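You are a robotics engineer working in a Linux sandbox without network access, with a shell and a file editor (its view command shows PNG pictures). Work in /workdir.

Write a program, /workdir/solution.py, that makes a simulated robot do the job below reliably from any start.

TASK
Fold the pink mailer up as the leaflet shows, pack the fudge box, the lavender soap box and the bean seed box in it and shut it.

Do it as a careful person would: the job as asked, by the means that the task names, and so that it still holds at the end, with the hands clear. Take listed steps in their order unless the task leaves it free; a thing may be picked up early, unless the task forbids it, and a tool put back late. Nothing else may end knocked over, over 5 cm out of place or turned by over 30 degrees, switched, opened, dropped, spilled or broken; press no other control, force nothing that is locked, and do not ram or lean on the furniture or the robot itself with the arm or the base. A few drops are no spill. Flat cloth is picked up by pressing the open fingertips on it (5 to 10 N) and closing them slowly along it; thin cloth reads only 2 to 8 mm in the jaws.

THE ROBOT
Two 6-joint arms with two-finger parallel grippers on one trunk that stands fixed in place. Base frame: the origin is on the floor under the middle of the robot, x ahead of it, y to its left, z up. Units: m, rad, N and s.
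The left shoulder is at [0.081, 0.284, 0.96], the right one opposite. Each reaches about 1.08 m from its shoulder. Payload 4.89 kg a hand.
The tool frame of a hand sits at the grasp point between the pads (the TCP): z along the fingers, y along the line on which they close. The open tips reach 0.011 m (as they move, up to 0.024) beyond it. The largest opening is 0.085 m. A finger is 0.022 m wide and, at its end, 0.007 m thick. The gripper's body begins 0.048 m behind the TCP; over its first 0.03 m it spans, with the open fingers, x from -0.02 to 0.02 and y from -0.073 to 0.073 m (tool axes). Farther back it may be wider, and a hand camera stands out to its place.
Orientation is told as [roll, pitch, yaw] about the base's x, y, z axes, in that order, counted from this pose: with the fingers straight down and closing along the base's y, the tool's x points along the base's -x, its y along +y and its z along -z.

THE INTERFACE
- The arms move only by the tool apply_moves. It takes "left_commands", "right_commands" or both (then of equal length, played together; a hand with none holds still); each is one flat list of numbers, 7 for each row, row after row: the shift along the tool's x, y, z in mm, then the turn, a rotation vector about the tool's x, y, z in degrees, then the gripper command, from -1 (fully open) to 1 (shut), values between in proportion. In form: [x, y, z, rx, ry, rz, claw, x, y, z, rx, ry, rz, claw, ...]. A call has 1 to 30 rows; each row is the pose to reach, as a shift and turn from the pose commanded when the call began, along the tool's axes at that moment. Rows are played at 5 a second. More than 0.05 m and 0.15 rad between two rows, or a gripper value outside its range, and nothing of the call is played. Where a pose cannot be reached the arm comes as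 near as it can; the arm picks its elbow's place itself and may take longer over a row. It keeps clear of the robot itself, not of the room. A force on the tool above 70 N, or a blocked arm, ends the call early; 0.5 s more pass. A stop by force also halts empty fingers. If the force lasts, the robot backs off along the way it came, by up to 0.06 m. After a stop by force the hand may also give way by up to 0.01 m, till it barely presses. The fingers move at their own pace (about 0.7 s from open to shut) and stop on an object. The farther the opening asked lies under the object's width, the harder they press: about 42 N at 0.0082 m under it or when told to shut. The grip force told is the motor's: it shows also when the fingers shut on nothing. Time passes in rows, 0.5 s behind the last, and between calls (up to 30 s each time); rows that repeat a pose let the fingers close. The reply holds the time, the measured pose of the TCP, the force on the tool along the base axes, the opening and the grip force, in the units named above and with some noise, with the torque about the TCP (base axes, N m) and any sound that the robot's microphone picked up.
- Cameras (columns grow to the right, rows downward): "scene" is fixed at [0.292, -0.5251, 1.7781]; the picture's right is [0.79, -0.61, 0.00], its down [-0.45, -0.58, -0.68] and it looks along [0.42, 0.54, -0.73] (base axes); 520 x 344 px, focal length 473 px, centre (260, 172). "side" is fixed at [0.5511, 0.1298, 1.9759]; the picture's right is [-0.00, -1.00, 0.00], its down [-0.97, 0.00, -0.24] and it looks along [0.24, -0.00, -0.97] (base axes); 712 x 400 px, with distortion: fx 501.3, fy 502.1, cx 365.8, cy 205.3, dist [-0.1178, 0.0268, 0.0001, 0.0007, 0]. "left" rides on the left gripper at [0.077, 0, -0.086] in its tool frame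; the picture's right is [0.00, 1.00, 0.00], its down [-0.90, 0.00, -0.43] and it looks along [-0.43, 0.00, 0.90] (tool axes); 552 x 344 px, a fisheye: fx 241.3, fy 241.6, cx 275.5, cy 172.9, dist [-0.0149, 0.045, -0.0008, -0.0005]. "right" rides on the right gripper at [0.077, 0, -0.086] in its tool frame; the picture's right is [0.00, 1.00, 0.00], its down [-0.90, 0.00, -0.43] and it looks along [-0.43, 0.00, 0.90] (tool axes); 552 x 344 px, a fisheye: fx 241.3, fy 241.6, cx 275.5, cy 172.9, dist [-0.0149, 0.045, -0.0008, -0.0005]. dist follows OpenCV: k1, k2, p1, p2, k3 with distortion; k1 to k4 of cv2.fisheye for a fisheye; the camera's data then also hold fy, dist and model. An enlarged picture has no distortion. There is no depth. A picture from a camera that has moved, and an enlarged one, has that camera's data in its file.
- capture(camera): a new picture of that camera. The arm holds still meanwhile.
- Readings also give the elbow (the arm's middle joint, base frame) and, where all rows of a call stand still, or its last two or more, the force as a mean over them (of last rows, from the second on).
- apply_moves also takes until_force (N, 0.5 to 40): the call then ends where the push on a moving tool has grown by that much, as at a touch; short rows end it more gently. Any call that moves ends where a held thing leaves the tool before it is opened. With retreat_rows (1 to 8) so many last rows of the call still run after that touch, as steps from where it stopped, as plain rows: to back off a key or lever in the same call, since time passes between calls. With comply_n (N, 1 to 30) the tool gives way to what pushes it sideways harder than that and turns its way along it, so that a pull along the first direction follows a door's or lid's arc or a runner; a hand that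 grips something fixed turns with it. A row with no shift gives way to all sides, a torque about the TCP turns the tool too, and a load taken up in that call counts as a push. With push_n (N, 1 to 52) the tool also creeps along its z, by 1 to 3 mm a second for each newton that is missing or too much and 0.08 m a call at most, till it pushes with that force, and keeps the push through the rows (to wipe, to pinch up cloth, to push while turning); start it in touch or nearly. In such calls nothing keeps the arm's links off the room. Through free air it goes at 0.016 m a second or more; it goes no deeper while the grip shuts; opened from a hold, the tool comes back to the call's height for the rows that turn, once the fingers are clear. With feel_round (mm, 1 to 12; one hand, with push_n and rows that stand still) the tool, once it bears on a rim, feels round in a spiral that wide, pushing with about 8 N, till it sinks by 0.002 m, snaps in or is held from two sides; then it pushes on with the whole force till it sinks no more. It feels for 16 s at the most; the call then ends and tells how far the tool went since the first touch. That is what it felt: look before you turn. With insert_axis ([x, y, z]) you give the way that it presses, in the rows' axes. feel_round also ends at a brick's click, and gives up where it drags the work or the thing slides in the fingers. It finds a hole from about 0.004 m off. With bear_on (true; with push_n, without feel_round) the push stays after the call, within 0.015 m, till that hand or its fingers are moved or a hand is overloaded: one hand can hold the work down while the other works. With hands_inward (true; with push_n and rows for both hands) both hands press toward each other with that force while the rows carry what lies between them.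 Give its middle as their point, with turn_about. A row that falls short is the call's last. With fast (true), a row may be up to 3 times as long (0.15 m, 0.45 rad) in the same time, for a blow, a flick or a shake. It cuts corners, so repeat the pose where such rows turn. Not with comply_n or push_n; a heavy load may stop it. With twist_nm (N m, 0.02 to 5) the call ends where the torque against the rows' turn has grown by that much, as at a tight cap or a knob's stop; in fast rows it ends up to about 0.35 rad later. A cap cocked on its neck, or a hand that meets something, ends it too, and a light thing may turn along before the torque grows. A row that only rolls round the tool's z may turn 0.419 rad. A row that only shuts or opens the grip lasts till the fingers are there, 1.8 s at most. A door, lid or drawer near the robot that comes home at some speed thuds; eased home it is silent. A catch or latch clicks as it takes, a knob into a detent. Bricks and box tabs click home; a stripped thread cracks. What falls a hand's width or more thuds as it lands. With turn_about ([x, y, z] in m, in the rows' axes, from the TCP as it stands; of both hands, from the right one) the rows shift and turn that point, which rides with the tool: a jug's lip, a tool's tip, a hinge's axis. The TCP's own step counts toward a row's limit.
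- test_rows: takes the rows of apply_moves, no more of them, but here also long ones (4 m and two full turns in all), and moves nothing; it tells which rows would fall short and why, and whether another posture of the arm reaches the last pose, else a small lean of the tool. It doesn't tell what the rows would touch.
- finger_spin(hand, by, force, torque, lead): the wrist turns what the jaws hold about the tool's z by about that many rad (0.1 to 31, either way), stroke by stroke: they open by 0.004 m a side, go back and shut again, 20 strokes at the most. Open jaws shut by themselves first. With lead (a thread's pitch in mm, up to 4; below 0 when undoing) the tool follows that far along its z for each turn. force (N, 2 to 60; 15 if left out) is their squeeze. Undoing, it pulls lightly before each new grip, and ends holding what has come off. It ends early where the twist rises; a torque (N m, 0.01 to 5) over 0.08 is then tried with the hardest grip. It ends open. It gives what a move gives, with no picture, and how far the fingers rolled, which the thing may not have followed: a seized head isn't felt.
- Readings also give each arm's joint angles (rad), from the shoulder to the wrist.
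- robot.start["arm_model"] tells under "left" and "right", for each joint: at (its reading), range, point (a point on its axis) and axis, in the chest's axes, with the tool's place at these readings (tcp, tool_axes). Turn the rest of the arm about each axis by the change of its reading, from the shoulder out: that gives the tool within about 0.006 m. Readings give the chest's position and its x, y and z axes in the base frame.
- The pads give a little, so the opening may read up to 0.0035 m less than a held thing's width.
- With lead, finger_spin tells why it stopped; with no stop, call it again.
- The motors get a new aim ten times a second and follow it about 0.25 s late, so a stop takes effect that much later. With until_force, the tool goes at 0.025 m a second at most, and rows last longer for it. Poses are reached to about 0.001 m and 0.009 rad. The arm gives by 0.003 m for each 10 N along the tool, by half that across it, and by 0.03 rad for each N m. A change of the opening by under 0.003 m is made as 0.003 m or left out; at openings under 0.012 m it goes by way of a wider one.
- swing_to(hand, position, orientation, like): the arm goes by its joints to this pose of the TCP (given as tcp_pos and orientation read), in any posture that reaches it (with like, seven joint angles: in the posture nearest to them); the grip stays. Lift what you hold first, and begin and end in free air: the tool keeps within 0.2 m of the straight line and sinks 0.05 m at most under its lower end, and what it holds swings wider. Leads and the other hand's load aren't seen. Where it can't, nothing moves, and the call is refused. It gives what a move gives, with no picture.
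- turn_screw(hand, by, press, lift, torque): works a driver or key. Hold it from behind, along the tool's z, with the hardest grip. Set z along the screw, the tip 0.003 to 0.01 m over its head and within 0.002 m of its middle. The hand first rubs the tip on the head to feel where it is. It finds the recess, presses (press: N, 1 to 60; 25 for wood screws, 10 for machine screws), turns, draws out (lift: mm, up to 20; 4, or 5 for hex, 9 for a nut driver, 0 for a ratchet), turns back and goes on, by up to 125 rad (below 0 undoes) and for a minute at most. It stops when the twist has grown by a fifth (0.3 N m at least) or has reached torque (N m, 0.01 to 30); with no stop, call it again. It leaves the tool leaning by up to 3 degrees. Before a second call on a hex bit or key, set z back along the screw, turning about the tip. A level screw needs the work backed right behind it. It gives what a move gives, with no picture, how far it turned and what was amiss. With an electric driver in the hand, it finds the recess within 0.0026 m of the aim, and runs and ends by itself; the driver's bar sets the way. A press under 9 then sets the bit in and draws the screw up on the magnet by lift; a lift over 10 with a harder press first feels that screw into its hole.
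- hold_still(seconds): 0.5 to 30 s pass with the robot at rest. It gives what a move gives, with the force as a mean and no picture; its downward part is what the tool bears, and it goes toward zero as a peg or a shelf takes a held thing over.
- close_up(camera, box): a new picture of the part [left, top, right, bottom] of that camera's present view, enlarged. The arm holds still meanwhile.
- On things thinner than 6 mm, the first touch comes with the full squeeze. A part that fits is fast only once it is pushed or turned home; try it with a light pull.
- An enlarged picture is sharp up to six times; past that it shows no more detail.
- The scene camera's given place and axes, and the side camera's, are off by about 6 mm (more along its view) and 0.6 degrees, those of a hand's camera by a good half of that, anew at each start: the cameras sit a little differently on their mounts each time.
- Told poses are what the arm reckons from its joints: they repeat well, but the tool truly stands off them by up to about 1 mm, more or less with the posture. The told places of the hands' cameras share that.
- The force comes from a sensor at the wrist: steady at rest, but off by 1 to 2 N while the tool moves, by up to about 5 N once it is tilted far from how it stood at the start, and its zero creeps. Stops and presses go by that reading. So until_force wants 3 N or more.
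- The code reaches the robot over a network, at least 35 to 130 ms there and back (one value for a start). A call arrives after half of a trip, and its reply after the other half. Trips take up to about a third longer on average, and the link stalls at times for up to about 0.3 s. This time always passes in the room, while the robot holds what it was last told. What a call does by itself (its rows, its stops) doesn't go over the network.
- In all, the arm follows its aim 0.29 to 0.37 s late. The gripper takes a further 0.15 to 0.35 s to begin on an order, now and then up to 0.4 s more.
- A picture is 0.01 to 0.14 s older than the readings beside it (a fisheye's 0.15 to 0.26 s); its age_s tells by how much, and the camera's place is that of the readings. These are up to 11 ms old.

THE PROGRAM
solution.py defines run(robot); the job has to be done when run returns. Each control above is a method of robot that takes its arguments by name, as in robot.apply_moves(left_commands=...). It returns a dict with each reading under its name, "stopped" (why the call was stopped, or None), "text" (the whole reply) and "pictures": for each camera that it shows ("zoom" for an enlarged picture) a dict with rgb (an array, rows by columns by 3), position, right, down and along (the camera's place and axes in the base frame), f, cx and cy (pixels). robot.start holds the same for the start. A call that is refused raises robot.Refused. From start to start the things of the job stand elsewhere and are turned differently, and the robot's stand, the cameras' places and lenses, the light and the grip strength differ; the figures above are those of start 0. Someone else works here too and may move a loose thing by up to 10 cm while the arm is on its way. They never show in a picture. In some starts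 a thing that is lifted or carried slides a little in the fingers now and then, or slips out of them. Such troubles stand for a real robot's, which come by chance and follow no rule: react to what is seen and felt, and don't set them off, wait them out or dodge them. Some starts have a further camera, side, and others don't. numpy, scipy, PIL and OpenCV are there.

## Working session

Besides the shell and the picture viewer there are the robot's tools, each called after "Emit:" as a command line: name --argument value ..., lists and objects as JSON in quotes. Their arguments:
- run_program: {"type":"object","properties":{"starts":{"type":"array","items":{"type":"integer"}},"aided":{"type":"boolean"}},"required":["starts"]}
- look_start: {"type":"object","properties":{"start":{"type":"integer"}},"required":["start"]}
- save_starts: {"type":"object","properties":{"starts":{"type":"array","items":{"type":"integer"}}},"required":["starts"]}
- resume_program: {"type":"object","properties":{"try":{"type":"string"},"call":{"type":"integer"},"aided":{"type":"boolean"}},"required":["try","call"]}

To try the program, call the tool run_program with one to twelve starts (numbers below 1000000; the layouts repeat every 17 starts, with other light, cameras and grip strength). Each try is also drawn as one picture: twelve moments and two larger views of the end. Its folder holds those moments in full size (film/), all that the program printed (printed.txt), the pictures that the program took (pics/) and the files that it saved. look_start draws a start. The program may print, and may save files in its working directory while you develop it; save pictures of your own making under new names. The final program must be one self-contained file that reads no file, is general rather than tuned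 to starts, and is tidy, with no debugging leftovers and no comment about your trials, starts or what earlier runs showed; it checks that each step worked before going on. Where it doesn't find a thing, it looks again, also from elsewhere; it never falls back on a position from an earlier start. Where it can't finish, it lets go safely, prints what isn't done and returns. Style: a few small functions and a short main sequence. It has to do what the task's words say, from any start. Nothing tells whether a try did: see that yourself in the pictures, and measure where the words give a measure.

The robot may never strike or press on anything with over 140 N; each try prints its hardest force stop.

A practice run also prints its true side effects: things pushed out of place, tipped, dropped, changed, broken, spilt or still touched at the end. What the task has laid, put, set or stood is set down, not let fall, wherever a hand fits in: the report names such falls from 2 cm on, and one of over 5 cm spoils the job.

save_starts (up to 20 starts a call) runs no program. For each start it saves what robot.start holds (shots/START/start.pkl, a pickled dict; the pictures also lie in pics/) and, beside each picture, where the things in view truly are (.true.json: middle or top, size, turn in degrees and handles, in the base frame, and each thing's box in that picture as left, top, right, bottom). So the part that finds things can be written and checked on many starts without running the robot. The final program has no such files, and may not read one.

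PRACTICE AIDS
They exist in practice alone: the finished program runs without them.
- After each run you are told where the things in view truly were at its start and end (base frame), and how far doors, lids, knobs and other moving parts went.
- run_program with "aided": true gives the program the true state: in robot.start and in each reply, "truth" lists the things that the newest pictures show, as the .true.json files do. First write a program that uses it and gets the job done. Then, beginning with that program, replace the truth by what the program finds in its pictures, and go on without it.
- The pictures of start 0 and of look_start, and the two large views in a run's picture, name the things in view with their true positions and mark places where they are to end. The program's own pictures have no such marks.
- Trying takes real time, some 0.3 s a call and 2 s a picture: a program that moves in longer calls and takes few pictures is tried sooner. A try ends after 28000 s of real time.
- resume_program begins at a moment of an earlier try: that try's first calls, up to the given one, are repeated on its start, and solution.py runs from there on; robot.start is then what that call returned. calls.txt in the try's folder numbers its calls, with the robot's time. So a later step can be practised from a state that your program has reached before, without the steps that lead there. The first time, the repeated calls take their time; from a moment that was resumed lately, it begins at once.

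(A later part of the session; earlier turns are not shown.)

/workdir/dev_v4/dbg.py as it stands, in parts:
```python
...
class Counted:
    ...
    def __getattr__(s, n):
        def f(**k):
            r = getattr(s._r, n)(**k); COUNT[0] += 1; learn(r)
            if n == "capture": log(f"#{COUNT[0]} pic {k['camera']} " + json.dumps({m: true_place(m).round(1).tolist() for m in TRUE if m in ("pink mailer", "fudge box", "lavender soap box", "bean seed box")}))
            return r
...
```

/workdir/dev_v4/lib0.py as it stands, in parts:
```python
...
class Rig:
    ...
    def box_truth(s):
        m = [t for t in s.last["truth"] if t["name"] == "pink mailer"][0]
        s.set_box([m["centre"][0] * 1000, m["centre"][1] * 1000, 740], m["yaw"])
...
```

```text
truly, at the end (base frame, m): pink mailer middle [0.707, 0.014, 0.741], turned -88.0 degrees; fudge box middle [0.691, 0.066, 0.752], turned 11.0 degrees; pink mailer inside top [0.711, 0.014, 0.743], turned -88.0 degrees; lavender soap box middle [0.71, -0.039, 0.752], turned 0.0 degrees; bean seed box middle [0.709, 0.014, 0.752], turned -179.0 degrees; pink mailer right wall top middle [0.71, -0.081, 0.805], turned to 81.7 degrees (shut 90.0, open 0.0); pink mailer left wall top middle [0.705, 0.109, 0.805], turned to 82.5 degrees (shut 90.0, open 0.0); pink mailer right outer wall middle [0.71, -0.084, 0.773], turned to 89.6 degrees (shut 90.0, open 0.0); pink mailer left outer wall middle [0.704, 0.113, 0.773], turned to 89.6 degrees (shut 90.0, open 0.0); pink mailer right front ear middle [0.679, -0.082, 0.772], turned to 89.5 degrees (shut 90.0, open 0.0); pink mailer left front ear middle [0.674, 0.108, 0.772], turned to 89.5 degrees (shut 90.0, open 0.0); pink mailer right inner wall middle [0.71, -0.077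, 0.775], turned to 97.6 degrees (shut 90.0, open 0.0); pink mailer left inner wall middle [0.705, 0.106, 0.774], turned to 96.8 degrees (shut 90.0, open 0.0); pink mailer right lid wing middle [0.71, -0.068, 0.78], turned to 101.1 degrees (shut 90.0, open 0.0); pink mailer left lid wing middle [0.706, 0.097, 0.78], turned to 101.2 degrees (shut 90.0, open 0.0); pink mailer right back ear middle [0.739, -0.08, 0.771], turned to 89.5 degrees (shut 90.0, open 0.0)
truly, parts that move: pink mailer left inner wall turns from 90 (shut) to 0 (open) degrees: 0 at the start, 0 to 108.4 on the way, 96.8 at the end; pink mailer left wall top turns from 90 (shut) to 0 (open) degrees: 0 at the start, 0 to 99.5 on the way, 82.5 at the end; pink mailer left front ear turns from 90 (shut) to 0 (open) degrees: -0 at the start, -19.9 to 153.4 on the way, 89.5 at the end; pink mailer left outer wall turns from 90 (shut) to 0 (open) degrees: -0 at the start, -0.1 to 90.4 on the way, 89.6 at the end; pink mailer right front ear turns from 90 (shut) to 0 (open) degrees: -0 at the start, -19.9 to 154.3 on the way, 89.5 at the end; pink mailer left back ear turns from 90 (shut) to 0 (open) degrees: 0 at the start, -24.8 to 155.6 on the way, 89.5 at the end; pink mailer right inner wall turns from 90 (shut) to 0 (open) degrees: 0 at the start, 0 to 108.6 on the way, 97.6 at the end; pink mailer right wall top turns from 90 (shut) to 0 (open) degrees: 0 at the start, 0 to 98.4 on the way, 81.7 at the end

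start 219: the program ran to its end; ended at 714 s after 343 calls; force stops 0; side effects: none; picture: runs/055_start219/film.png
truly, at the start (base frame, m): pink mailer middle [0.819, 0.108, 0.741], turned 132.0 degrees; fudge box middle [0.748, 0.436, 0.749], turned -19.0 degrees; pink mailer inside top [0.816, 0.105, 0.743], turned 132.0 degrees; lavender soap box middle [0.81, -0.222, 0.749], turned 138.0 degrees; bean seed box middle [0.686, -0.264, 0.749], turned 63.0 degrees; pink mailer right inner wall middle [0.684, 0.254, 0.741], turned to 0.0 degrees (shut 90.0, open 0.0); pink mailer right wall top middle [0.707, 0.229, 0.741], turned to 0.0 degrees (shut 90.0, open 0.0); pink mailer right outer wall middle [0.731, 0.203, 0.741], turned to -0.0 degrees (shut 90.0, open 0.0); pink mailer right back ear middle [0.676, 0.138, 0.741], turned to 0.0 degrees (shut 90.0, open 0.0); pink mailer right front ear middle [0.8, 0.252, 0.741], turned to -0.0 degrees (shut 90.0, open 0.0); pink mailer right lid wing middle [0.619, 0.074, 0.741], turned to 0.0 degrees (shut 90.0, open 0.0); pink mailer back wall middle [0.755, 0.05, 0.741], turned to -0.0 degrees (shut 90.0, open 0.0); pink mailer front wall middle [0.881, 0.165, 0.741], turned to 0.0 degrees (shut 90.0, open 0.0); pink mailer tuck flap middle [0.634, -0.061, 0.741], turned to -0.0 degrees (shut 90.0, open 0.0); pink mailer left lid wing middle [0.768, -0.088, 0.741], turned to 0.0 degrees (shut 90.0, open 0.0); pink mailer lid middle [0.694, -0.007, 0.741], turned to -0.0 degrees (shut 90.0, open 0.0)
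truly, at the end (base frame, m): pink mailer middle [0.657, 0.016, 0.741], turned -88.0 degrees; fudge box middle [0.655, 0.071, 0.752], turned 2.0 degrees; pink mailer inside top [0.661, 0.016, 0.743], turned -88.0 degrees; lavender soap box middle [0.66, -0.037, 0.752], turned -180.0 degrees; bean seed box middle [0.656, 0.017, 0.752], turned 1.0 degrees; pink mailer right wall top middle [0.66, -0.079, 0.805], turned to 81.5 degrees (shut 90.0, open 0.0); pink mailer left wall top middle [0.655, 0.111, 0.805], turned to 81.3 degrees (shut 90.0, open 0.0); pink mailer right outer wall middle [0.66, -0.083, 0.773], turned to 89.6 degrees (shut 90.0, open 0.0); pink mailer left outer wall middle [0.655, 0.114, 0.773], turned to 89.6 degrees (shut 90.0, open 0.0); pink mailer right front ear middle [0.63, -0.08, 0.772], turned to 89.5 degrees (shut 90.0, open 0.0); pink mailer left front ear middle [0.624, 0.11, 0.772], turned to 89.5 degrees (shut 90.0, open 0.0); pink mailer right inner wall middle [0.66, -0.075, 0.775], turned to 97.7 degrees (shut 90.0, open 0.0); pink mailer left inner wall middle [0.655, 0.107, 0.775], turned to 97.9 degrees (shut 90.0, open 0.0); pink mailer right lid wing middle [0.661, -0.067, 0.78], turned to 101.0 degrees (shut 90.0, open 0.0); pink mailer left lid wing middle [0.656, 0.099, 0.78], turned to 100.1 degrees (shut 90.0, open 0.0); pink mailer right back ear middle [0.69, -0.078, 0.771], turned to 89.5 degrees (shut 90.0, open 0.0)
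truly, parts that move: pink mailer right inner wall turns from 90 (shut) to 0 (open) degrees: 0 at the start, -0.1 to 109.1 on the way, 97.7 at the end; pink mailer right wall top turns from 90 (shut) to 0 (open) degrees: 0 at the start, -0.2 to 98.2 on the way, 81.5 at the end; pink mailer right outer wall turns from 90 (shut) to 0 (open) degrees: -0 at the start, -1.8 to 90.4 on the way, 89.6 at the end; pink mailer right back ear turns from 90 (shut) to 0 (open) degrees: 0 at the start, -26 to 152.5 on the way, 89.5 at the end; pink mailer right front ear turns from 90 (shut) to 0 (open) degrees: -0 at the start, -16.1 to 155.7 on the way, 89.5 at the end; pink mailer right lid wing turns from 90 (shut) to 0 (open) degrees: 0 at the start, 0 to 172 on the way, 101 at the end; pink mailer back wall turns from 90 (shut) to 0 (open) degrees: -0 at the start, -0.8 to 145.8 on the way, 91.2 at the end; pink mailer front wall turns from 90 (shut) to 0 (open) degrees: 0 at the start, -1.1 to 142.2 on the way, 89.2 at the end

start 220: the program ran to its end; ended at 710 s after 359 calls; force stops 0; side effects: none; picture: runs/055_start220/film.png
truly, at the start (base frame, m): pink mailer middle [0.733, 0.081, 0.741], turned -64.0 degrees; fudge box middle [0.755, 0.32, 0.749], turned 178.0 degrees; pink mailer inside top [0.737, 0.083, 0.743], turned -64.0 degrees; lavender soap box middle [0.754, -0.166, 0.749], turned 94.0 degrees; bean seed box middle [0.852, -0.25, 0.749], turned -155.0 degrees; pink mailer left inner wall middle [0.646, 0.26, 0.741], turned to 0.0 degrees (shut 90.0, open 0.0); pink mailer left wall top middle [0.661, 0.229, 0.741], turned to 0.0 degrees (shut 90.0, open 0.0); pink mailer left outer wall middle [0.676, 0.198,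 0.741], turned to -0.0 degrees (shut 90.0, open 0.0); pink mailer left back ear middle [0.757, 0.224, 0.741], turned to 0.0 degrees (shut 90.0, open 0.0); pink mailer left front ear middle [0.606, 0.151, 0.741], turned to -0.0 degrees (shut 90.0, open 0.0); pink mailer left lid wing middle [0.838, 0.254, 0.741], turned to 0.0 degrees (shut 90.0, open 0.0); pink mailer right front ear middle [0.709, -0.063, 0.741], turned to -0.0 degrees (shut 90.0, open 0.0); pink mailer back wall middle [0.81, 0.118, 0.741], turned to -0.0 degrees (shut 90.0, open 0.0); pink mailer front wall middle [0.656, 0.044, 0.741], turned to 0.0 degrees (shut 90.0, open 0.0); pink mailer lid middle [0.886, 0.155, 0.741], turned to -0.0 degrees (shut 90.0, open 0.0); pink mailer right inner wall middle [0.82, -0.098, 0.741], turned to 0.0 degrees (shut 90.0, open 0.0)
truly, at the end (base frame, m): pink mailer middle [0.657, 0.01, 0.741], turned -89.0 degrees; fudge box middle [0.655, 0.064, 0.752], turned -178.0 degrees; pink mailer inside top [0.661, 0.01, 0.743], turned -89.0 degrees; lavender soap box middle [0.654, -0.043, 0.752], turned -1.0 degrees; bean seed box middle [0.658, 0.011, 0.752], turned -179.0 degrees; pink mailer right wall top middle [0.658, -0.085, 0.805], turned to 81.7 degrees (shut 90.0, open 0.0); pink mailer left wall top middle [0.655, 0.105, 0.805], turned to 82.0 degrees (shut 90.0, open 0.0); pink mailer left outer wall middle [0.655, 0.108, 0.773], turned to 89.6 degrees (shut 90.0, open 0.0); pink mailer right outer wall middle [0.658, -0.089, 0.773], turned to 89.6 degrees (shut 90.0, open 0.0); pink mailer left front ear middle [0.625, 0.105, 0.772], turned to 89.5 degrees (shut 90.0, open 0.0); pink mailer right front ear middle [0.628, -0.086, 0.772], turned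 to 89.5 degrees (shut 90.0, open 0.0); pink mailer left inner wall middle [0.655, 0.101, 0.774], turned to 97.3 degrees (shut 90.0, open 0.0); pink mailer right inner wall middle [0.658, -0.081, 0.775], turned to 97.6 degrees (shut 90.0, open 0.0); pink mailer left lid wing middle [0.656, 0.092, 0.781], turned to 101.0 degrees (shut 90.0, open 0.0); pink mailer right lid wing middle [0.659, -0.073, 0.781], turned to 101.2 degrees (shut 90.0, open 0.0); pink mailer left back ear middle [0.685, 0.105, 0.771], turned to 89.5 degrees (shut 90.0, open 0.0)
truly, parts that move: pink mailer left inner wall turns from 90 (shut) to 0 (open) degrees: 0 at the start, 0 to 108.7 on the way, 97.3 at the end; pink mailer left wall top turns from 90 (shut) to 0 (open) degrees: 0 at the start, 0 to 99.5 on the way, 82 at the end; pink mailer left outer wall turns from 90 (shut) to 0 (open) degrees: -0 at the start, -0 to 90.4 on the way, 89.6 at the end; pink mailer left back ear turns from 90 (shut) to 0 (open) degrees: 0 at the start, -24.5 to 155.7 on the way, 89.5 at the end; pink mailer left front ear turns from 90 (shut) to 0 (open) degrees: -0 at the start, -17.8 to 154.2 on the way, 89.5 at the end; pink mailer left lid wing turns from 90 (shut) to 0 (open) degrees: 0 at the start, 0 to 172 on the way, 101 at the end; pink mailer right front ear turns from 90 (shut) to 0 (open) degrees: -0 at the start, -17.8 to 154.4 on the way, 89.5 at the end; pink mailer back wall turns from 90 (shut) to 0 (open) degrees: -0 at the start, -0.3 to 145.2 on the way, 91 at the end

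start 205: the program ran to its end; ended at 731 s after 345 calls; force stops 0; side effects: none; picture: runs/055_start205/film.png
truly, at the start (base frame, m): pink mailer middle [0.789, 0.048, 0.741], turned -12.0 degrees; fudge box middle [0.64, 0.233, 0.749], turned 59.0 degrees; pink mailer inside top [0.79, 0.052, 0.743], turned -12.0 degrees; lavender soap box middle [0.636, -0.174, 0.749], turned 110.0 degrees; bean seed box middle [0.854, -0.325, 0.749], turned -14.0 degrees; pink mailer left lid wing middle [0.718, 0.237, 0.741], turned to 0.0 degrees (shut 90.0, open 0.0); pink mailer left back ear middle [0.691, 0.155, 0.741], turned to 0.0 degrees (shut 90.0, open 0.0); pink mailer tuck flap middle [0.843, 0.292, 0.741], turned to -0.0 degrees (shut 90.0, open 0.0); pink mailer lid middle [0.826, 0.213, 0.741], turned to -0.0 degrees (shut 90.0, open 0.0); pink mailer back wall middle [0.808, 0.132, 0.741], turned to -0.0 degrees (shut 90.0, open 0.0); pink mailer left wall top middle [0.628, 0.083, 0.741], turned to 0.0 degrees (shut 90.0, open 0.0); pink mailer left outer wall middle [0.662, 0.076, 0.741], turned to -0.0 degrees (shut 90.0, open 0.0); pink mailer left inner wall middle [0.595, 0.09, 0.741], turned to 0.0 degrees (shut 90.0, open 0.0); pink mailer right lid wing middle [0.933, 0.19, 0.741], turned to 0.0 degrees (shut 90.0, open 0.0); pink mailer front wall middle [0.771, -0.035, 0.741], turned to 0.0 degrees (shut 90.0, open 0.0); pink mailer left front ear middle [0.655, -0.009, 0.741], turned to -0.0 degrees (shut 90.0, open 0.0)
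truly, at the end (base frame, m): pink mailer middle [0.655, 0.013, 0.741], turned -87.0 degrees; fudge box middle [0.651, 0.069, 0.752], turned 5.0 degrees; pink mailer inside top [0.659, 0.013, 0.743], turned -87.0 degrees; lavender soap box middle [0.66, -0.038, 0.752], turned -178.0 degrees; bean seed box middle [0.656, 0.015, 0.752], turned 3.0 degrees; pink mailer right wall top middle [0.66, -0.082, 0.805], turned to 82.5 degrees (shut 90.0, open 0.0); pink mailer left wall top middle [0.649, 0.108, 0.805], turned to 81.9 degrees (shut 90.0, open 0.0); pink mailer right outer wall middle [0.66, -0.085, 0.773], turned to 89.6 degrees (shut 90.0, open 0.0); pink mailer right front ear middle [0.629, -0.084, 0.772], turned to 89.5 degrees (shut 90.0, open 0.0); pink mailer left outer wall middle [0.649, 0.111, 0.773], turned to 89.6 degrees (shut 90.0, open 0.0); pink mailer right inner wall middle [0.66, -0.078, 0.774], turned to 96.8 degrees (shut 90.0, open 0.0); pink mailer left front ear middle [0.619, 0.106, 0.772], turned to 89.5 degrees (shut 90.0, open 0.0); pink mailer right lid wing middle [0.66, -0.07, 0.779], turned to 100.7 degrees (shut 90.0, open 0.0); pink mailer left inner wall middle [0.649, 0.104, 0.774], turned to 97.4 degrees (shut 90.0, open 0.0); pink mailer left lid wing middle [0.651, 0.095, 0.779], turned to 101.3 degrees (shut 90.0, open 0.0); pink mailer right back ear middle [0.69, -0.08, 0.771], turned to 89.5 degrees (shut 90.0, open 0.0)
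truly, parts that move: pink mailer left lid wing turns from 90 (shut) to 0 (open) degrees: 0 at the start, 0 to 172 on the way, 101.3 at the end; pink mailer left back ear turns from 90 (shut) to 0 (open) degrees: 0 at the start, -26.7 to 154.8 on the way, 89.5 at the end; pink mailer tuck flap turns from 90 (shut) to 0 (open) degrees: -0 at the start, -0 to 115.2 on the way, 88.2 at the end; pink mailer lid turns from 90 (shut) to 0 (open) degrees: -0 at the start, -45.3 to 91.4 on the way, 91.4 at the end; pink mailer back wall turns from 90 (shut) to 0 (open) degrees: -0 at the start, -0.8 to 146 on the way, 91.2 at the end; pink mailer left wall top turns from 90 (shut) to 0 (open) degrees: 0 at the start, -0.1 to 99.5 on the way, 81.9 at the end; pink mailer left outer wall turns from 90 (shut) to 0 (open) degrees: -0 at the start, -1.2 to 90.4 on the way, 89.6 at the end; pink mailer left inner wall turns from 90 (shut) to 0 (open) degrees: 0 at the start, -0.1 to 108 on the way, 97.4 at the end

start 209: the program ran to its end; ended at 736 s after 351 calls; force stops 0; side effects: none; picture: runs/055_start209/film.png
truly, at the start (base frame, m): pink mailer middle [0.744, -0.07, 0.741], turned -80.0 degrees; fudge box middle [0.905, 0.176, 0.749], turned -52.0 degrees; pink mailer inside top [0.748, -0.07, 0.743], turned -80.0 degrees; lavender soap box middle [0.916, -0.317, 0.749], turned 104.0 degrees; bean seed box middle [0.971, -0.228, 0.749], turned -163.0 degrees; pink mailer left inner wall middle [0.708, 0.125, 0.741], turned to 0.0 degrees (shut 90.0, open 0.0); pink mailer left front ear middle [0.64, 0.031, 0.741], turned to -0.0 degrees (shut 90.0, open 0.0); pink mailer left wall top middle [0.714, 0.092, 0.741], turned to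 0.0 degrees (shut 90.0, open 0.0); pink mailer left outer wall middle [0.721, 0.057, 0.741], turned to -0.0 degrees (shut 90.0, open 0.0); pink mailer left back ear middle [0.805, 0.061, 0.741], turned to 0.0 degrees (shut 90.0, open 0.0); pink mailer front wall middle [0.66, -0.086, 0.741], turned to 0.0 degrees (shut 90.0, open 0.0); pink mailer right front ear middle [0.682, -0.202, 0.741], turned to -0.0 degrees (shut 90.0, open 0.0); pink mailer left lid wing middle [0.891, 0.068, 0.741], turned to 0.0 degrees (shut 90.0, open 0.0); pink mailer back wall middle [0.828, -0.055, 0.741], turned to -0.0 degrees (shut 90.0, open 0.0); pink mailer right inner wall middle [0.78, -0.266, 0.741], turned to 0.0 degrees (shut 90.0, open 0.0); pink mailer right wall top middle [0.773, -0.233, 0.741], turned to 0.0 degrees (shut 90.0, open 0.0)
truly, at the end (base frame, m): pink mailer middle [0.657, 0.011, 0.741], turned -88.0 degrees; fudge box middle [0.653, 0.064, 0.752], turned 3.0 degrees; pink mailer inside top [0.661, 0.011, 0.743], turned -88.0 degrees; lavender soap box middle [0.658, -0.043, 0.752], turned -179.0 degrees; bean seed box middle [0.657, 0.011, 0.752], turned -178.0 degrees; pink mailer left wall top middle [0.654, 0.106, 0.805], turned to 81.4 degrees (shut 90.0, open 0.0); pink mailer right wall top middle [0.66, -0.084, 0.805], turned to 81.4 degrees (shut 90.0, open 0.0); pink mailer left outer wall middle [0.654, 0.109, 0.773], turned to 89.6 degrees (shut 90.0, open 0.0); pink mailer left front ear middle [0.623, 0.105, 0.772], turned to 89.5 degrees (shut 90.0, open 0.0); pink mailer right outer wall middle [0.66, -0.087, 0.773], turned to 89.6 degrees (shut 90.0, open 0.0); pink mailer left inner wall middle [0.654, 0.102, 0.775], turned to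 97.8 degrees (shut 90.0, open 0.0); pink mailer right front ear middle [0.629, -0.085, 0.772], turned to 89.5 degrees (shut 90.0, open 0.0); pink mailer left lid wing middle [0.655, 0.093, 0.78], turned to 101.2 degrees (shut 90.0, open 0.0); pink mailer right inner wall middle [0.66, -0.08, 0.775], turned to 97.9 degrees (shut 90.0, open 0.0); pink mailer right lid wing middle [0.66, -0.072, 0.78], turned to 101.0 degrees (shut 90.0, open 0.0); pink mailer left back ear middle [0.683, 0.107, 0.771], turned to 89.5 degrees (shut 90.0, open 0.0)
truly, parts that move: pink mailer left inner wall turns from 90 (shut) to 0 (open) degrees: 0 at the start, 0 to 109.7 on the way, 97.8 at the end; pink mailer left front ear turns from 90 (shut) to 0 (open) degrees: -0 at the start, -18.5 to 154.4 on the way, 89.5 at the end; pink mailer left wall top turns from 90 (shut) to 0 (open) degrees: 0 at the start, 0 to 99.5 on the way, 81.4 at the end; pink mailer left outer wall turns from 90 (shut) to 0 (open) degrees: -0 at the start, -0 to 90.4 on the way, 89.6 at the end; pink mailer left back ear turns from 90 (shut) to 0 (open) degrees: 0 at the start, -22.6 to 156.4 on the way, 89.5 at the end; pink mailer front wall turns from 90 (shut) to 0 (open) degrees: 0 at the start, -0.9 to 143.1 on the way, 89.2 at the end; pink mailer right front ear turns from 90 (shut) to 0 (open) degrees: -0 at the start, -18.5 to 151 on the way, 89.5 at the end; pink mailer left lid wing turns from 90 (shut) to 0 (open) degrees: 0 at the start, 0 to 172 on the way, 101.2 at the end

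start 210: the program ran to its end; ended at 705 s after 343 calls; force stops 0; side effects: none; picture: runs/055_start210/film.png
truly, at the start (base frame, m): pink mailer middle [0.703, 0.12, 0.741], turned -73.0 degrees; fudge box middle [0.811, 0.396, 0.749], turned -71.0 degrees; pink mailer inside top [0.706, 0.121, 0.743], turned -73.0 degrees; lavender soap box middle [0.755, -0.171, 0.749], turned -41.0 degrees; bean seed box middle [0.924, -0.137, 0.749], turned -178.0 degrees; pink mailer right inner wall middle [0.761, -0.07, 0.741], turned to 0.0 degrees (shut 90.0, open 0.0); pink mailer right front ear middle [0.657, -0.018, 0.741], turned to -0.0 degrees (shut 90.0, open 0.0); pink mailer right wall top middle [0.751, -0.037, 0.741], turned to 0.0 degrees (shut 90.0, open 0.0); pink mailer right outer wall middle [0.741, -0.004, 0.741], turned to -0.0 degrees (shut 90.0, open 0.0); pink mailer left inner wall middle [0.644, 0.311, 0.741], turned to 0.0 degrees (shut 90.0, open 0.0); pink mailer left wall top middle [0.654, 0.278, 0.741], turned to 0.0 degrees (shut 90.0, open 0.0); pink mailer left outer wall middle [0.664, 0.245, 0.741], turned to -0.0 degrees (shut 90.0, open 0.0); pink mailer left front ear middle [0.587, 0.209, 0.741], turned to -0.0 degrees (shut 90.0, open 0.0); pink mailer left back ear middle [0.748, 0.259, 0.741], turned to 0.0 degrees (shut 90.0, open 0.0); pink mailer right back ear middle [0.818, 0.032, 0.741], turned to 0.0 degrees (shut 90.0, open 0.0); pink mailer front wall middle [0.621, 0.095, 0.741], turned to 0.0 degrees (shut 90.0, open 0.0)
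truly, at the end (base frame, m): pink mailer middle [0.657, 0.011, 0.741], turned -89.0 degrees; fudge box middle [0.654, 0.066, 0.752], turned 2.0 degrees; pink mailer inside top [0.661, 0.011, 0.743], turned -89.0 degrees; lavender soap box middle [0.658, -0.042, 0.752], turned 0.0 degrees; bean seed box middle [0.658, 0.012, 0.752], turned -179.0 degrees; pink mailer right wall top middle [0.659, -0.084, 0.805], turned to 82.3 degrees (shut 90.0, open 0.0); pink mailer left wall top middle [0.655, 0.106, 0.805], turned to 81.3 degrees (shut 90.0, open 0.0); pink mailer right outer wall middle [0.659, -0.087, 0.773], turned to 89.6 degrees (shut 90.0, open 0.0); pink mailer right front ear middle [0.629, -0.085, 0.772], turned to 89.5 degrees (shut 90.0, open 0.0); pink mailer left outer wall middle [0.655, 0.11, 0.773], turned to 89.6 degrees (shut 90.0, open 0.0); pink mailer left front ear middle [0.624, 0.106, 0.772], turned to 89.5 degrees (shut 90.0, open 0.0); pink mailer right inner wall middle [0.659, -0.08, 0.774], turned to 97.0 degrees (shut 90.0, open 0.0); pink mailer left inner wall middle [0.655, 0.103, 0.775], turned to 97.9 degrees (shut 90.0, open 0.0); pink mailer right lid wing middle [0.66, -0.071, 0.779], turned to 101.7 degrees (shut 90.0, open 0.0); pink mailer left lid wing middle [0.656, 0.094, 0.779], turned to 101.3 degrees (shut 90.0, open 0.0); pink mailer right back ear middle [0.689, -0.083, 0.771], turned to 89.5 degrees (shut 90.0, open 0.0)
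truly, parts that move: pink mailer right inner wall turns from 90 (shut) to 0 (open) degrees: 0 at the start, 0 to 108.4 on the way, 97 at the end; pink mailer right front ear turns from 90 (shut) to 0 (open) degrees: -0 at the start, -17.8 to 156.4 on the way, 89.5 at the end; pink mailer right wall top turns from 90 (shut) to 0 (open) degrees: 0 at the start, 0 to 98.1 on the way, 82.3 at the end; pink mailer right outer wall turns from 90 (shut) to 0 (open) degrees: -0 at the start, -0 to 90.4 on the way, 89.6 at the end; pink mailer left inner wall turns from 90 (shut) to 0 (open) degrees: 0 at the start, 0 to 109.5 on the way, 97.9 at the end; pink mailer left wall top turns from 90 (shut) to 0 (open) degrees: 0 at the start, 0 to 99.4 on the way, 81.3 at the end; pink mailer left outer wall turns from 90 (shut) to 0 (open) degrees: -0 at the start, -0 to 90.4 on the way, 89.6 at the end; pink mailer left front ear turns from 90 (shut) to 0 (open) degrees: -0 at the start, -17.8 to 152.9 on the way, 89.5 at the end

start 214: the program ran to its end; ended at 673 s after 313 calls; force stops 0; side effects: none; picture: runs/055_start214/film.png
truly, at the start (base frame, m): pink mailer middle [0.731, 0.028, 0.741], turned -87.0 degrees; fudge box middle [0.695, 0.374, 0.749], turned 166.0 degrees; pink mailer inside top [0.735, 0.028, 0.743], turned -87.0 degrees; lavender soap box middle [0.653, -0.233, 0.749], turned 126.0 degrees; bean seed box middle [0.785, -0.421, 0.749], turned -78.0 degrees; pink mailer right inner wall middle [0.742, -0.171, 0.741], turned to 0.0 degrees (shut 90.0, open 0.0); pink mailer right wall top middle [0.74, -0.137, 0.741], turned to 0.0 degrees (shut 90.0, open 0.0); pink mailer right front ear middle [0.654, -0.095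, 0.741], turned to -0.0 degrees (shut 90.0, open 0.0); pink mailer right outer wall middle [0.738, -0.102, 0.741], turned to -0.0 degrees (shut 90.0, open 0.0); pink mailer left front ear middle [0.641, 0.142, 0.741], turned to -0.0 degrees (shut 90.0, open 0.0); pink mailer left inner wall middle [0.721, 0.227, 0.741], turned to 0.0 degrees (shut 90.0, open 0.0); pink mailer left wall top middle [0.722, 0.192, 0.741], turned to 0.0 degrees (shut 90.0, open 0.0); pink mailer left outer wall middle [0.724, 0.158, 0.741], turned to -0.0 degrees (shut 90.0, open 0.0); pink mailer right back ear middle [0.822, -0.086, 0.741], turned to 0.0 degrees (shut 90.0, open 0.0); pink mailer front wall middle [0.646, 0.023, 0.741], turned to 0.0 degrees (shut 90.0, open 0.0); pink mailer left back ear middle [0.809, 0.151, 0.741], turned to 0.0 degrees (shut 90.0, open 0.0)
truly, at the end (base frame, m): pink mailer middle [0.658, 0.014, 0.741], turned -89.0 degrees; fudge box middle [0.656, 0.069, 0.752], turned -178.0 degrees; pink mailer inside top [0.662, 0.014, 0.743], turned -89.0 degrees; lavender soap box middle [0.659, -0.039, 0.752], turned 180.0 degrees; bean seed box middle [0.658, 0.015, 0.752], turned 1.0 degrees; pink mailer right wall top middle [0.66, -0.081, 0.805], turned to 80.8 degrees (shut 90.0, open 0.0); pink mailer left wall top middle [0.656, 0.109, 0.805], turned to 81.1 degrees (shut 90.0, open 0.0); pink mailer right outer wall middle [0.66, -0.085, 0.773], turned to 89.6 degrees (shut 90.0, open 0.0); pink mailer right front ear middle [0.629, -0.082, 0.772], turned to 89.5 degrees (shut 90.0, open 0.0); pink mailer left outer wall middle [0.656, 0.112, 0.773], turned to 89.6 degrees (shut 90.0, open 0.0); pink mailer right inner wall middle [0.66,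 -0.078, 0.775], turned to 98.4 degrees (shut 90.0, open 0.0); pink mailer left front ear middle [0.625, 0.108, 0.772], turned to 89.5 degrees (shut 90.0, open 0.0); pink mailer right lid wing middle [0.66, -0.069, 0.78], turned to 101.1 degrees (shut 90.0, open 0.0); pink mailer left inner wall middle [0.656, 0.105, 0.775], turned to 98.1 degrees (shut 90.0, open 0.0); pink mailer left lid wing middle [0.657, 0.096, 0.78], turned to 100.8 degrees (shut 90.0, open 0.0); pink mailer right back ear middle [0.689, -0.081, 0.771], turned to 89.5 degrees (shut 90.0, open 0.0)
truly, parts that move: pink mailer right inner wall turns from 90 (shut) to 0 (open) degrees: 0 at the start, 0 to 110.4 on the way, 98.4 at the end; pink mailer right wall top turns from 90 (shut) to 0 (open) degrees: 0 at the start, 0 to 98 on the way, 80.8 at the end; pink mailer right front ear turns from 90 (shut) to 0 (open) degrees: -0 at the start, -14.9 to 158.3 on the way, 89.5 at the end; pink mailer right outer wall turns from 90 (shut) to 0 (open) degrees: -0 at the start, -0 to 90.4 on the way, 89.6 at the end; pink mailer left front ear turns from 90 (shut) to 0 (open) degrees: -0 at the start, -14.9 to 152.1 on the way, 89.5 at the end; pink mailer left inner wall turns from 90 (shut) to 0 (open) degrees: 0 at the start, 0 to 110 on the way, 98.1 at the end; pink mailer left wall top turns from 90 (shut) to 0 (open) degrees: 0 at the start, 0 to 99.5 on the way, 81.1 at the end; pink mailer left outer wall turns from 90 (shut) to 0 (open) degrees: -0 at the start, -0 to 90.4 on the way, 89.6 at the end
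```

```bash
cd /workdir; dev/sm 055; dev/rs 055; grep -B3 -A3 "passed its limit" runs/055_start212/log.txt | cut -c1-420
```

```text
start205 t=731 slides 3 steps 1 1 1 1 1 draw 0 slips 0 TF=88 L=91 find_mail/pink:0.99,3 find_mail/pink:0.89,3 find_mail/pink:0.94,3 find_mail/pink:0.95,4 find_mail/pink:0.95,4 find_mail/pink:0.94,4
start207 t=788 slides 4 steps 1 1 1 1 1 draw 0 slips 0 L=91 TF=88 find_item/fudg:1.00,3 find_item/fudg:1.00,3 find_item/lave:1.00,4 find_item/lave:1.00,3 find_item/bean:0.98,3 find_item/bean:1.00,4 find_item/bean:1.00,4 find_mail/pink:1.00,3 find_mail/pink:1.00,3 find_mail/pink:1.00,3 find_item/fudg:1.00,3 find_item/lave:1.00,3 find_item/bean:1.00,4
start209 t=736 slides 2 steps 1 1 1 1 1 draw 0 slips 0 L=91 TF=88 find_mail/pink:0.95,3 find_mail/pink:0.94,3 find_mail/pink:0.93,3
start210 t=704 slides 2 steps 1 1 1 1 1 draw 0 slips 0 L=91 TF=88 
start212 t=733 slides 3 steps 1 1 1 1 1 draw 0 slips 0 TF=89 L=91 find_mail/pink:1.00,3 find_mail/pink:0.88,3 find_mail/pink:0.95,4 find_mail/pink:0.94,4 find_mail/pink:0.94,4 find_mail/pink:0.94,4 find_mail/pink:1.00,3
start213 t=678 slides 2 steps 1 1 1 1 1 draw 0 slips 0 L=91 TF=89 find_mail/pink:1.00,3 find_mail/pink:0.88,4 find_mail/pink:0.94,4 find_mail/pink:0.94,4 find_item/lave:1.00,3 find_mail/pink:0.95,4 find_item/bean:1.00,3 find_mail/pink:0.95,4 find_mail/pink:1.00,3
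start214 t=673 slides 2 steps 1 1 1 1 1 draw 0 slips 0 L=91 TF=89 find_item/lave:1.00,3 find_mail/pink:1.00,3
start216 t=679 slides 2 steps 1 1 1 1 1 draw 0 slips 0 TF=89 L=90 find_item/lave:1.00,3 find_item/lave:1.00,3 find_mail/pink:0.98,3 find_item/lave:1.00,4 find_item/bean:1.00,4
start217 t=715 slides 3 steps 1 1 1 1 1 draw 0 slips 0 TF=89 L=91 find_mail/pink:0.96,3 find_mail/pink:0.96,3 find_mail/pink:0.96,3
start218 t=714 slides 2 steps 1 1 1 1 1 draw 1 slips 0 L=90 TF=89 find_mail/pink:0.91,13 find_mail/pink:0.95,3 find_mail/pink:0.95,3 find_mail/pink:1.00,3
start219 t=714 slides 3 steps 1 1 1 1 1 draw 0 slips 0 TF=89 L=91 
start220 t=710 slides 2 steps 1 1 1 1 1 draw 0 slips 0 L=90 TF=90 find_item/lave:1.00,3 find_item/lave:0.98,3 find_item/bean:1.00,3
055_start205 | R du=+1.3 dv=+2.8 BW=86,86 FW=85,85 WT=72,96 IW=11,30 | L du=-0.7 dv=+2.8 BW=88,88 FW=88,88 WT=69,99,99,72 IW=11,25,59,108
055_start207 | R du=+0.8 dv=+4.4 BW=86,86 FW=85,85 WT=71,95,97,71 IW=11,27,61,109 | L du=-0.2 dv=+5.4 BW=88,88 FW=88,88 WT=70,100,99,72 IW=11,24,58,108
055_start209 | R du=-0.7 dv=+2.5 BW=86,86 FW=85,86 WT=68,97,98,70 IW=11,26,61,110 | L du=+0.3 dv=+3.5 BW=88,88 FW=88,88 WT=71,99,99,70 IW=11,25,60,110
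055_start210 | R du=-0.0 dv=+5.0 BW=86,86 FW=85,86 WT=70,97,98,72 IW=11,28,61,108 | L du=-0.0 dv=+7.0 BW=88,88 FW=88,88 WT=69,99,99,71 IW=11,24,58,110
055_start212 | R du=+0.2 dv=+3.7 BW=86,86 FW=85,85 WT=71,97,98,71 IW=11,29,60,109 | L du=+0.2 dv=+2.7 BW=88,88 FW=88,88 WT=70,100,99,71 IW=11,23,60,109
055_start213 | R du=+1.7 dv=+1.5 BW=86,86 FW=86,86 WT=68,98,98,71 IW=11,24,59,109 | L du=-0.3 dv=+3.5 BW=88,88 FW=88,88 WT=71,99,99,72 IW=11,24,59,108
055_start214 | R du=+1.2 dv=+5.8 BW=87,87 FW=85,85 WT=71,96,98,70 IW=11,27,60,110 | L du=-0.8 dv=+6.8 BW=88,88 FW=88,88 WT=70,100,99,70 IW=11,24,60,110
055_start216 | R du=-0.1 dv=+3.9 BW=86,86 FW=85,86 WT=71,97,98,72 IW=11,27,59,108 | L du=-0.1 dv=+4.9 BW=88,88 FW=88,88 WT=72,99,99,70 IW=11,26,60,110
055_start217 | R du=+1.2 dv=+3.4 BW=86,86 FW=85,85 WT=70,97,98,71 IW=11,27,60,109 | L du=+0.2 dv=+4.4 BW=88,88 FW=88,88 WT=70,99,99,71 IW=11,25,60,109
055_start218 | R du=-0.2 dv=+3.0 BW=86,86 FW=86,86 WT=70,98,98,72 IW=11,25,59,109 | L du=-0.2 dv=+4.0 BW=88,88 FW=88,88 WT=70,100,99,72 IW=12,25,59,108
055_start219 | R du=+1.3 dv=+2.7 BW=86,86 FW=85,85 WT=70,96,98 IW=12,28,59 | L du=-0.7 dv=+4.7 BW=88,88 FW=88,88 WT=69,100,99,73 IW=11,24,59,108
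055_start220 | R du=-0.1 dv=+3.3 BW=86,86 FW=85,85 WT=70,96,98,72 IW=11,27,60,108 | L du=-1.1 dv=+4.3 BW=88,88 FW=88,88 WT=70,100,99,71 IW=11,24,58,109
#112 hold_down:686<raise_front_wall t=225 | l [-0.3 27.4 11.2] F[-0.9 -0.5  1.6] op85.3 | box[-0.1  0.3  0.3] RBE=-11 LBE=-11 BW=86
#113 hold_down:687<raise_front_wall t=226 | l [-0.1 28.1  3.7] F[-5.4 -7.4 30.4] op85.5 | box[-0.1  0.3  0.3] RBE=-11 LBE=-11 BW=86
#114 fold:709<raise_front_wall t=233 | l [ 0.2 28.6  3.7] F[-4.1 -5.7 30. ] op85.5 | r [ 25.  -33.   50.2] F[ 0.8 -2.1  0.7] | box[-0.1  1.3  0.3] RBE=-11 LBE=-11 BW=85 FW=120
#115 fold:709<raise_front_wall t=235 | l [ 0.6 29.4  4.4] F[-1.1 -1.2  3.7] op85.3 | r [ 25.8 -14.2  37.7] F[ 1.2 -1.   3.2] STOP row 5 (left hand): the force on the tool passed its limit at 70 N (the readings are from after the stop); the commanded pose is now the mea | box[0.9 3.3 0.3] RFE=-9 RBE=-11 LBE=-11 BW=85 LFE=-9 FW=139
#116 fold:709<raise_front_wall t=236 | l [ 0.6 29.5  3.7] F[-1.7 -4.6 31. ] op85.5 | r [ 25.7 -12.2  35.4] F[ 4.3 -4.6  6.7] | box[0.9 4.3 0.3] RFE=-13 RBE=-11 LBE=-11 BW=85 LFE=-13 FW=142
#117 fold:710<raise_front_wall t=248 | l [ 0.5 30.   3.7] F[-2.1 -2.8 30.6] op85.5 | r [ 25.4 -11.2  35.2] F[ 3.7 -3.   6.5] | box[0.9 4.3 0.3] RFE=-15 RBE=-11 LBE=-11 BW=85 LFE=-15 FW=142
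#118 fold:711<raise_front_wall t=252 | l [ 0.4 30.   3.7] F[-2.5 -1.8 31.2] op85.5 | r [ 149.1 -130.4   89.9] F[ 0.5  0.3 -2. ] | box[0.9 4.3 0.3] RBE=-11 LBE=-11 BW=85 FW=85
```

```bash
cd /workdir; grep -n "STATE" runs/055_start212/log.txt | cut -c1-40 | head -12; L=runs/055_start218/log.txt; n=$(grep -n "STATE pack" $L | head -1 | cut -d: -f1); m=$(grep -n "STATE pack" $L | sed -n 2p | cut -d: -f1); sed -n "$((n-8)),$((m))p" $L | grep -v "^STATE\|PROBE" | sed -E 's/ [A-Z]{1,3}=-?[0-9]+//g; s/"pink mailer"/M/; s/"fudge box"/F/; s/"lavender soap box".*//' | cut -c1-200
```

```text
27:STATE make_room 22 {"floor": [0.0, 0.
45:STATE make_room 37 {"floor": [0.0, 0.
62:STATE slide 51 {"floor": [0.0, 0.0, 7
71:STATE find_mailer 59 {"floor": [0.0, 
78:STATE slide 64 {"floor": [0.0, 0.0, 7
87:STATE find_mailer 72 {"floor": [0.0, 
94:STATE slide 77 {"floor": [0.0, 0.0, 7
102:STATE find_mailer 84 {"floor": [0.0,
109:STATE raise_back_wall 89 {"floor": [
125:STATE find_mailer 104 {"floor": [0.0
134:STATE raise_front_wall 110 {"floor":
145:STATE find_mailer 120 {"floor": [0.0
#240 rise:202<find_mailer t=525 | l [-230.1  -30.   200.3] F[-0.8 -0.6 -0.5] | r [230.1 -30.2 200.5] F[ 0.1  0.3 -1.2] | box[ 0.8 -1.4  0.7]
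#241 look:386<look_from t=526 | l [-98.4  66.4 268. ] F[-0.5 -0.8 -0.4] | r [ 98.6  65.3 267.9] F[ 0.2  0.4 -1.8] | box[ 0.8 -1.4  0.7]
#242 look:387<look_from t=527 | box[ 0.8 -1.4  0.7]
#243 pic right {M: [-15.0, 704.0, 1.0], F: [-280.0, 890.0, -26.0], 
#244 pic left {M: [-15.0, 704.0, 1.0], F: [-280.0, 890.0, -26.0], 
   SEE find_mailer:430<measure pink mailer [-15.  706.6   0.4] agree 0.95 err [-0.   2.6 -0.6]
#245 stand_by:682<measure t=530 | l [-230.1  -30.5  170. ] F[-0.6 -0.5 -0.2] | r [230.  -30.4 169.6] F[-0.6  0.7 -1. ] | box[ 0.  -2.6  0.6]
#246 look:386<find_item t=531 | l [-263.8  176.1  142. ] F[0.6 0.4 0. ] | box[ 0.  -2.6  0.6]
#247 look:387<find_item t=532 | box[ 0.  -2.6  0.6]
#248 pic left {M: [-15.0, 704.0, 1.0], F: [-280.0, 890.0, -26.0], 
   SEE find_item:451<make_room fudge box [-280.1  890.1  -26.7] agree 1.00 err [-0.1  0.1 -0.7]
#249 stand_by:682<fetch t=533 | r [230.2 -30.2 169.6] F[ 0.5  0.1 -0.8] | box[ 0.  -2.6  0.6]
#250 carry:537<fetch t=535 | l [-263.8  185.2   76.2] F[-0.4 -0.7 -0.5] op44.7 | box[ 0.  -2.6  0.6]
#251 carry:538<fetch t=536 | l [-263.7  185.2   27.8] F[-0.7 -0.9  0.1] op44.7 | box[ 0.  -2.6  0.6]
#252 carry:539<fetch t=538 | l [-264.   185.5    5.6] F[-0.8 -0.7 -0.1] op44.7 | box[ 0.  -2.6  0.6]
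#253 carry:539<fetch t=539 | l [-264.   185.7    6.5] F[-0.8 -0.6  0.6] op34.1 | box[ 0.  -2.6  0.6]
#254 carry:542<fetch t=544 | l [-34.1  -3.2  87.2] F[-0.5 -0.9 -0.4] op34.1 | box[ 0.  -2.6  0.6]
#255 carry:544<fetch t=548 | l [-34.1  -3.    9.6] F[-0.8 -0.9  0.2] op34.1 | box[ 0.  -2.6  0.6]
#256 carry:546<fetch t=550 | l [-34.   -3.1   8.8] F[-0.9 -0.6  0. ] op39.5 | box[ 0.  -2.6  0.6]
#257 rise:202<carry t=551 | l [-34.   -2.7 110.2] F[-0.5 -0.5 -0.9] op40.0 | box[ 0.  -2.6  0.6]
#258 rise:202<find_mailer t=552 | l [-34.4  -3.3 199.4] F[-0.4 -0.1 -0.3] op39.5 | r [229.8 -30.4 199.6] F[ 0.4  0.6 -1.7] | box[ 0.  -2.6  0.6]
#259 look:386<look_from t=554 | l [-98.3  66.7 267.7] F[-0.1 -0.3 -0.3] | r [ 99.   64.5 268.2] F[ 0.   0.5 -1.1] | box[ 0.  -2.6  0.6]
#260 look:387<look_from t=555 | box[ 0.  -2.6  0.6]
#261 pic right {M: [-15.0, 704.0, 1.0], F: [-49.0, 704.0, 1.0], 
#262 pic left {M: [-15.0, 704.0, 1.0], F: [-49.0, 704.0, 1.0], 
   SEE find_mailer:430<measure pink mailer [-14.8 691.   -0.1] agree 0.91 err [  0.2 -13.   -1.1]
#263 stand_by:682<measure t=557 | l [-230.1  -30.   170.6] F[ 0.1 -0.4 -0.4] | r [229.9 -30.2 170.2] F[ 0.1  0.5 -1.1] | box[-0.2 13.   1.1]
#264 hold_rim:906<draw t=561 | r [99.9 -7.9 74.9] F[ 0.9 -0.4 -1. ] op54.9 | box[-0.2 13.   1.1]
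#265 hold_rim:907<draw t=562 | r [98.  -7.8 64.6] F[ 1.6 -2.4 20.7] op56.4 | box[-0.2 13.   1.1]
#266 draw:1022<pack t=565 | l [-33.9  -1.   70.2] F[-0.5 -0.5  0.2] | r [98.2 -7.7 64.5] F[ 1.  -3.2 22.3] op56.4 | box[-0.2 13.   1.1]
#267 draw:1023<pack t=568 | l [-33.9  -0.4  20.8] F[-0.3 -0.1  1.1] STOP row 12 (left hand): the force on the tool changed by as much as was asked; the commanded pose now lies on the row's line, as fa
#268 draw:1025<pack t=569 | l [-33.5 -13.6  20.8] F[-0.2  2.6  5.6] | box[-0.2 14.   1.1]
#269 rise:202<draw t=570 | l [-33.6 -16.7 115.2] F[-0.9 -0.2 -0.5] | box[-0.2 14.   1.1]
#270 free_rim:912<draw t=572 | r [169.1  -7.7 129. ] F[-0.1  0.2 -1.6] op54.9 | box[-0.2 14.   1.1]
#271 stand_by:682<free_rim t=575 | l [-229.5  -30.1  169.5] F[-0.4 -0.9 -0.3] | r [229.9 -29.7 169. ] F[-0.4  1.4 -1.4] | box[-0.2 14.   1.1]
#272 rise:202<find_mailer t=576 | l [-229.5  -29.9  199.1] F[-0.4 -0.9 -0.2] | r [229.4 -30.4 199.5] F[ 0.3  0.8 -1.4] | box[-0.2 14.   1.1]
#273 look:386<look_from t=578 | l [-99.1  64.7 267.9] F[-0.5 -0.3  0. ] | r [ 98.1  65.7 266.4] F[ 0.8  0.  -1.5] | box[-0.2 14.   1.1]
#274 look:387<look_from t=580 | box[-0.2 14.   1.1]
#275 pic right {M: [-15.0, 705.0, 1.0], F: [-49.0, 691.0, 1.0], 
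#276 pic left {M: [-15.0, 705.0, 1.0], F: [-49.0, 691.0, 1.0], 
   SEE find_mailer:430<measure pink mailer [-15.3 707.6   0.5] agree 0.95 err [-0.3  2.6 -0.5]
#277 stand_by:682<measure t=582 | l [-229.6  -30.   169.6] F[-0.7 -0.6 -0.6] | r [229.1 -30.9 169.4] F[-0.2  0.6 -0.7] | box[ 0.3 -2.6  0.5]
```

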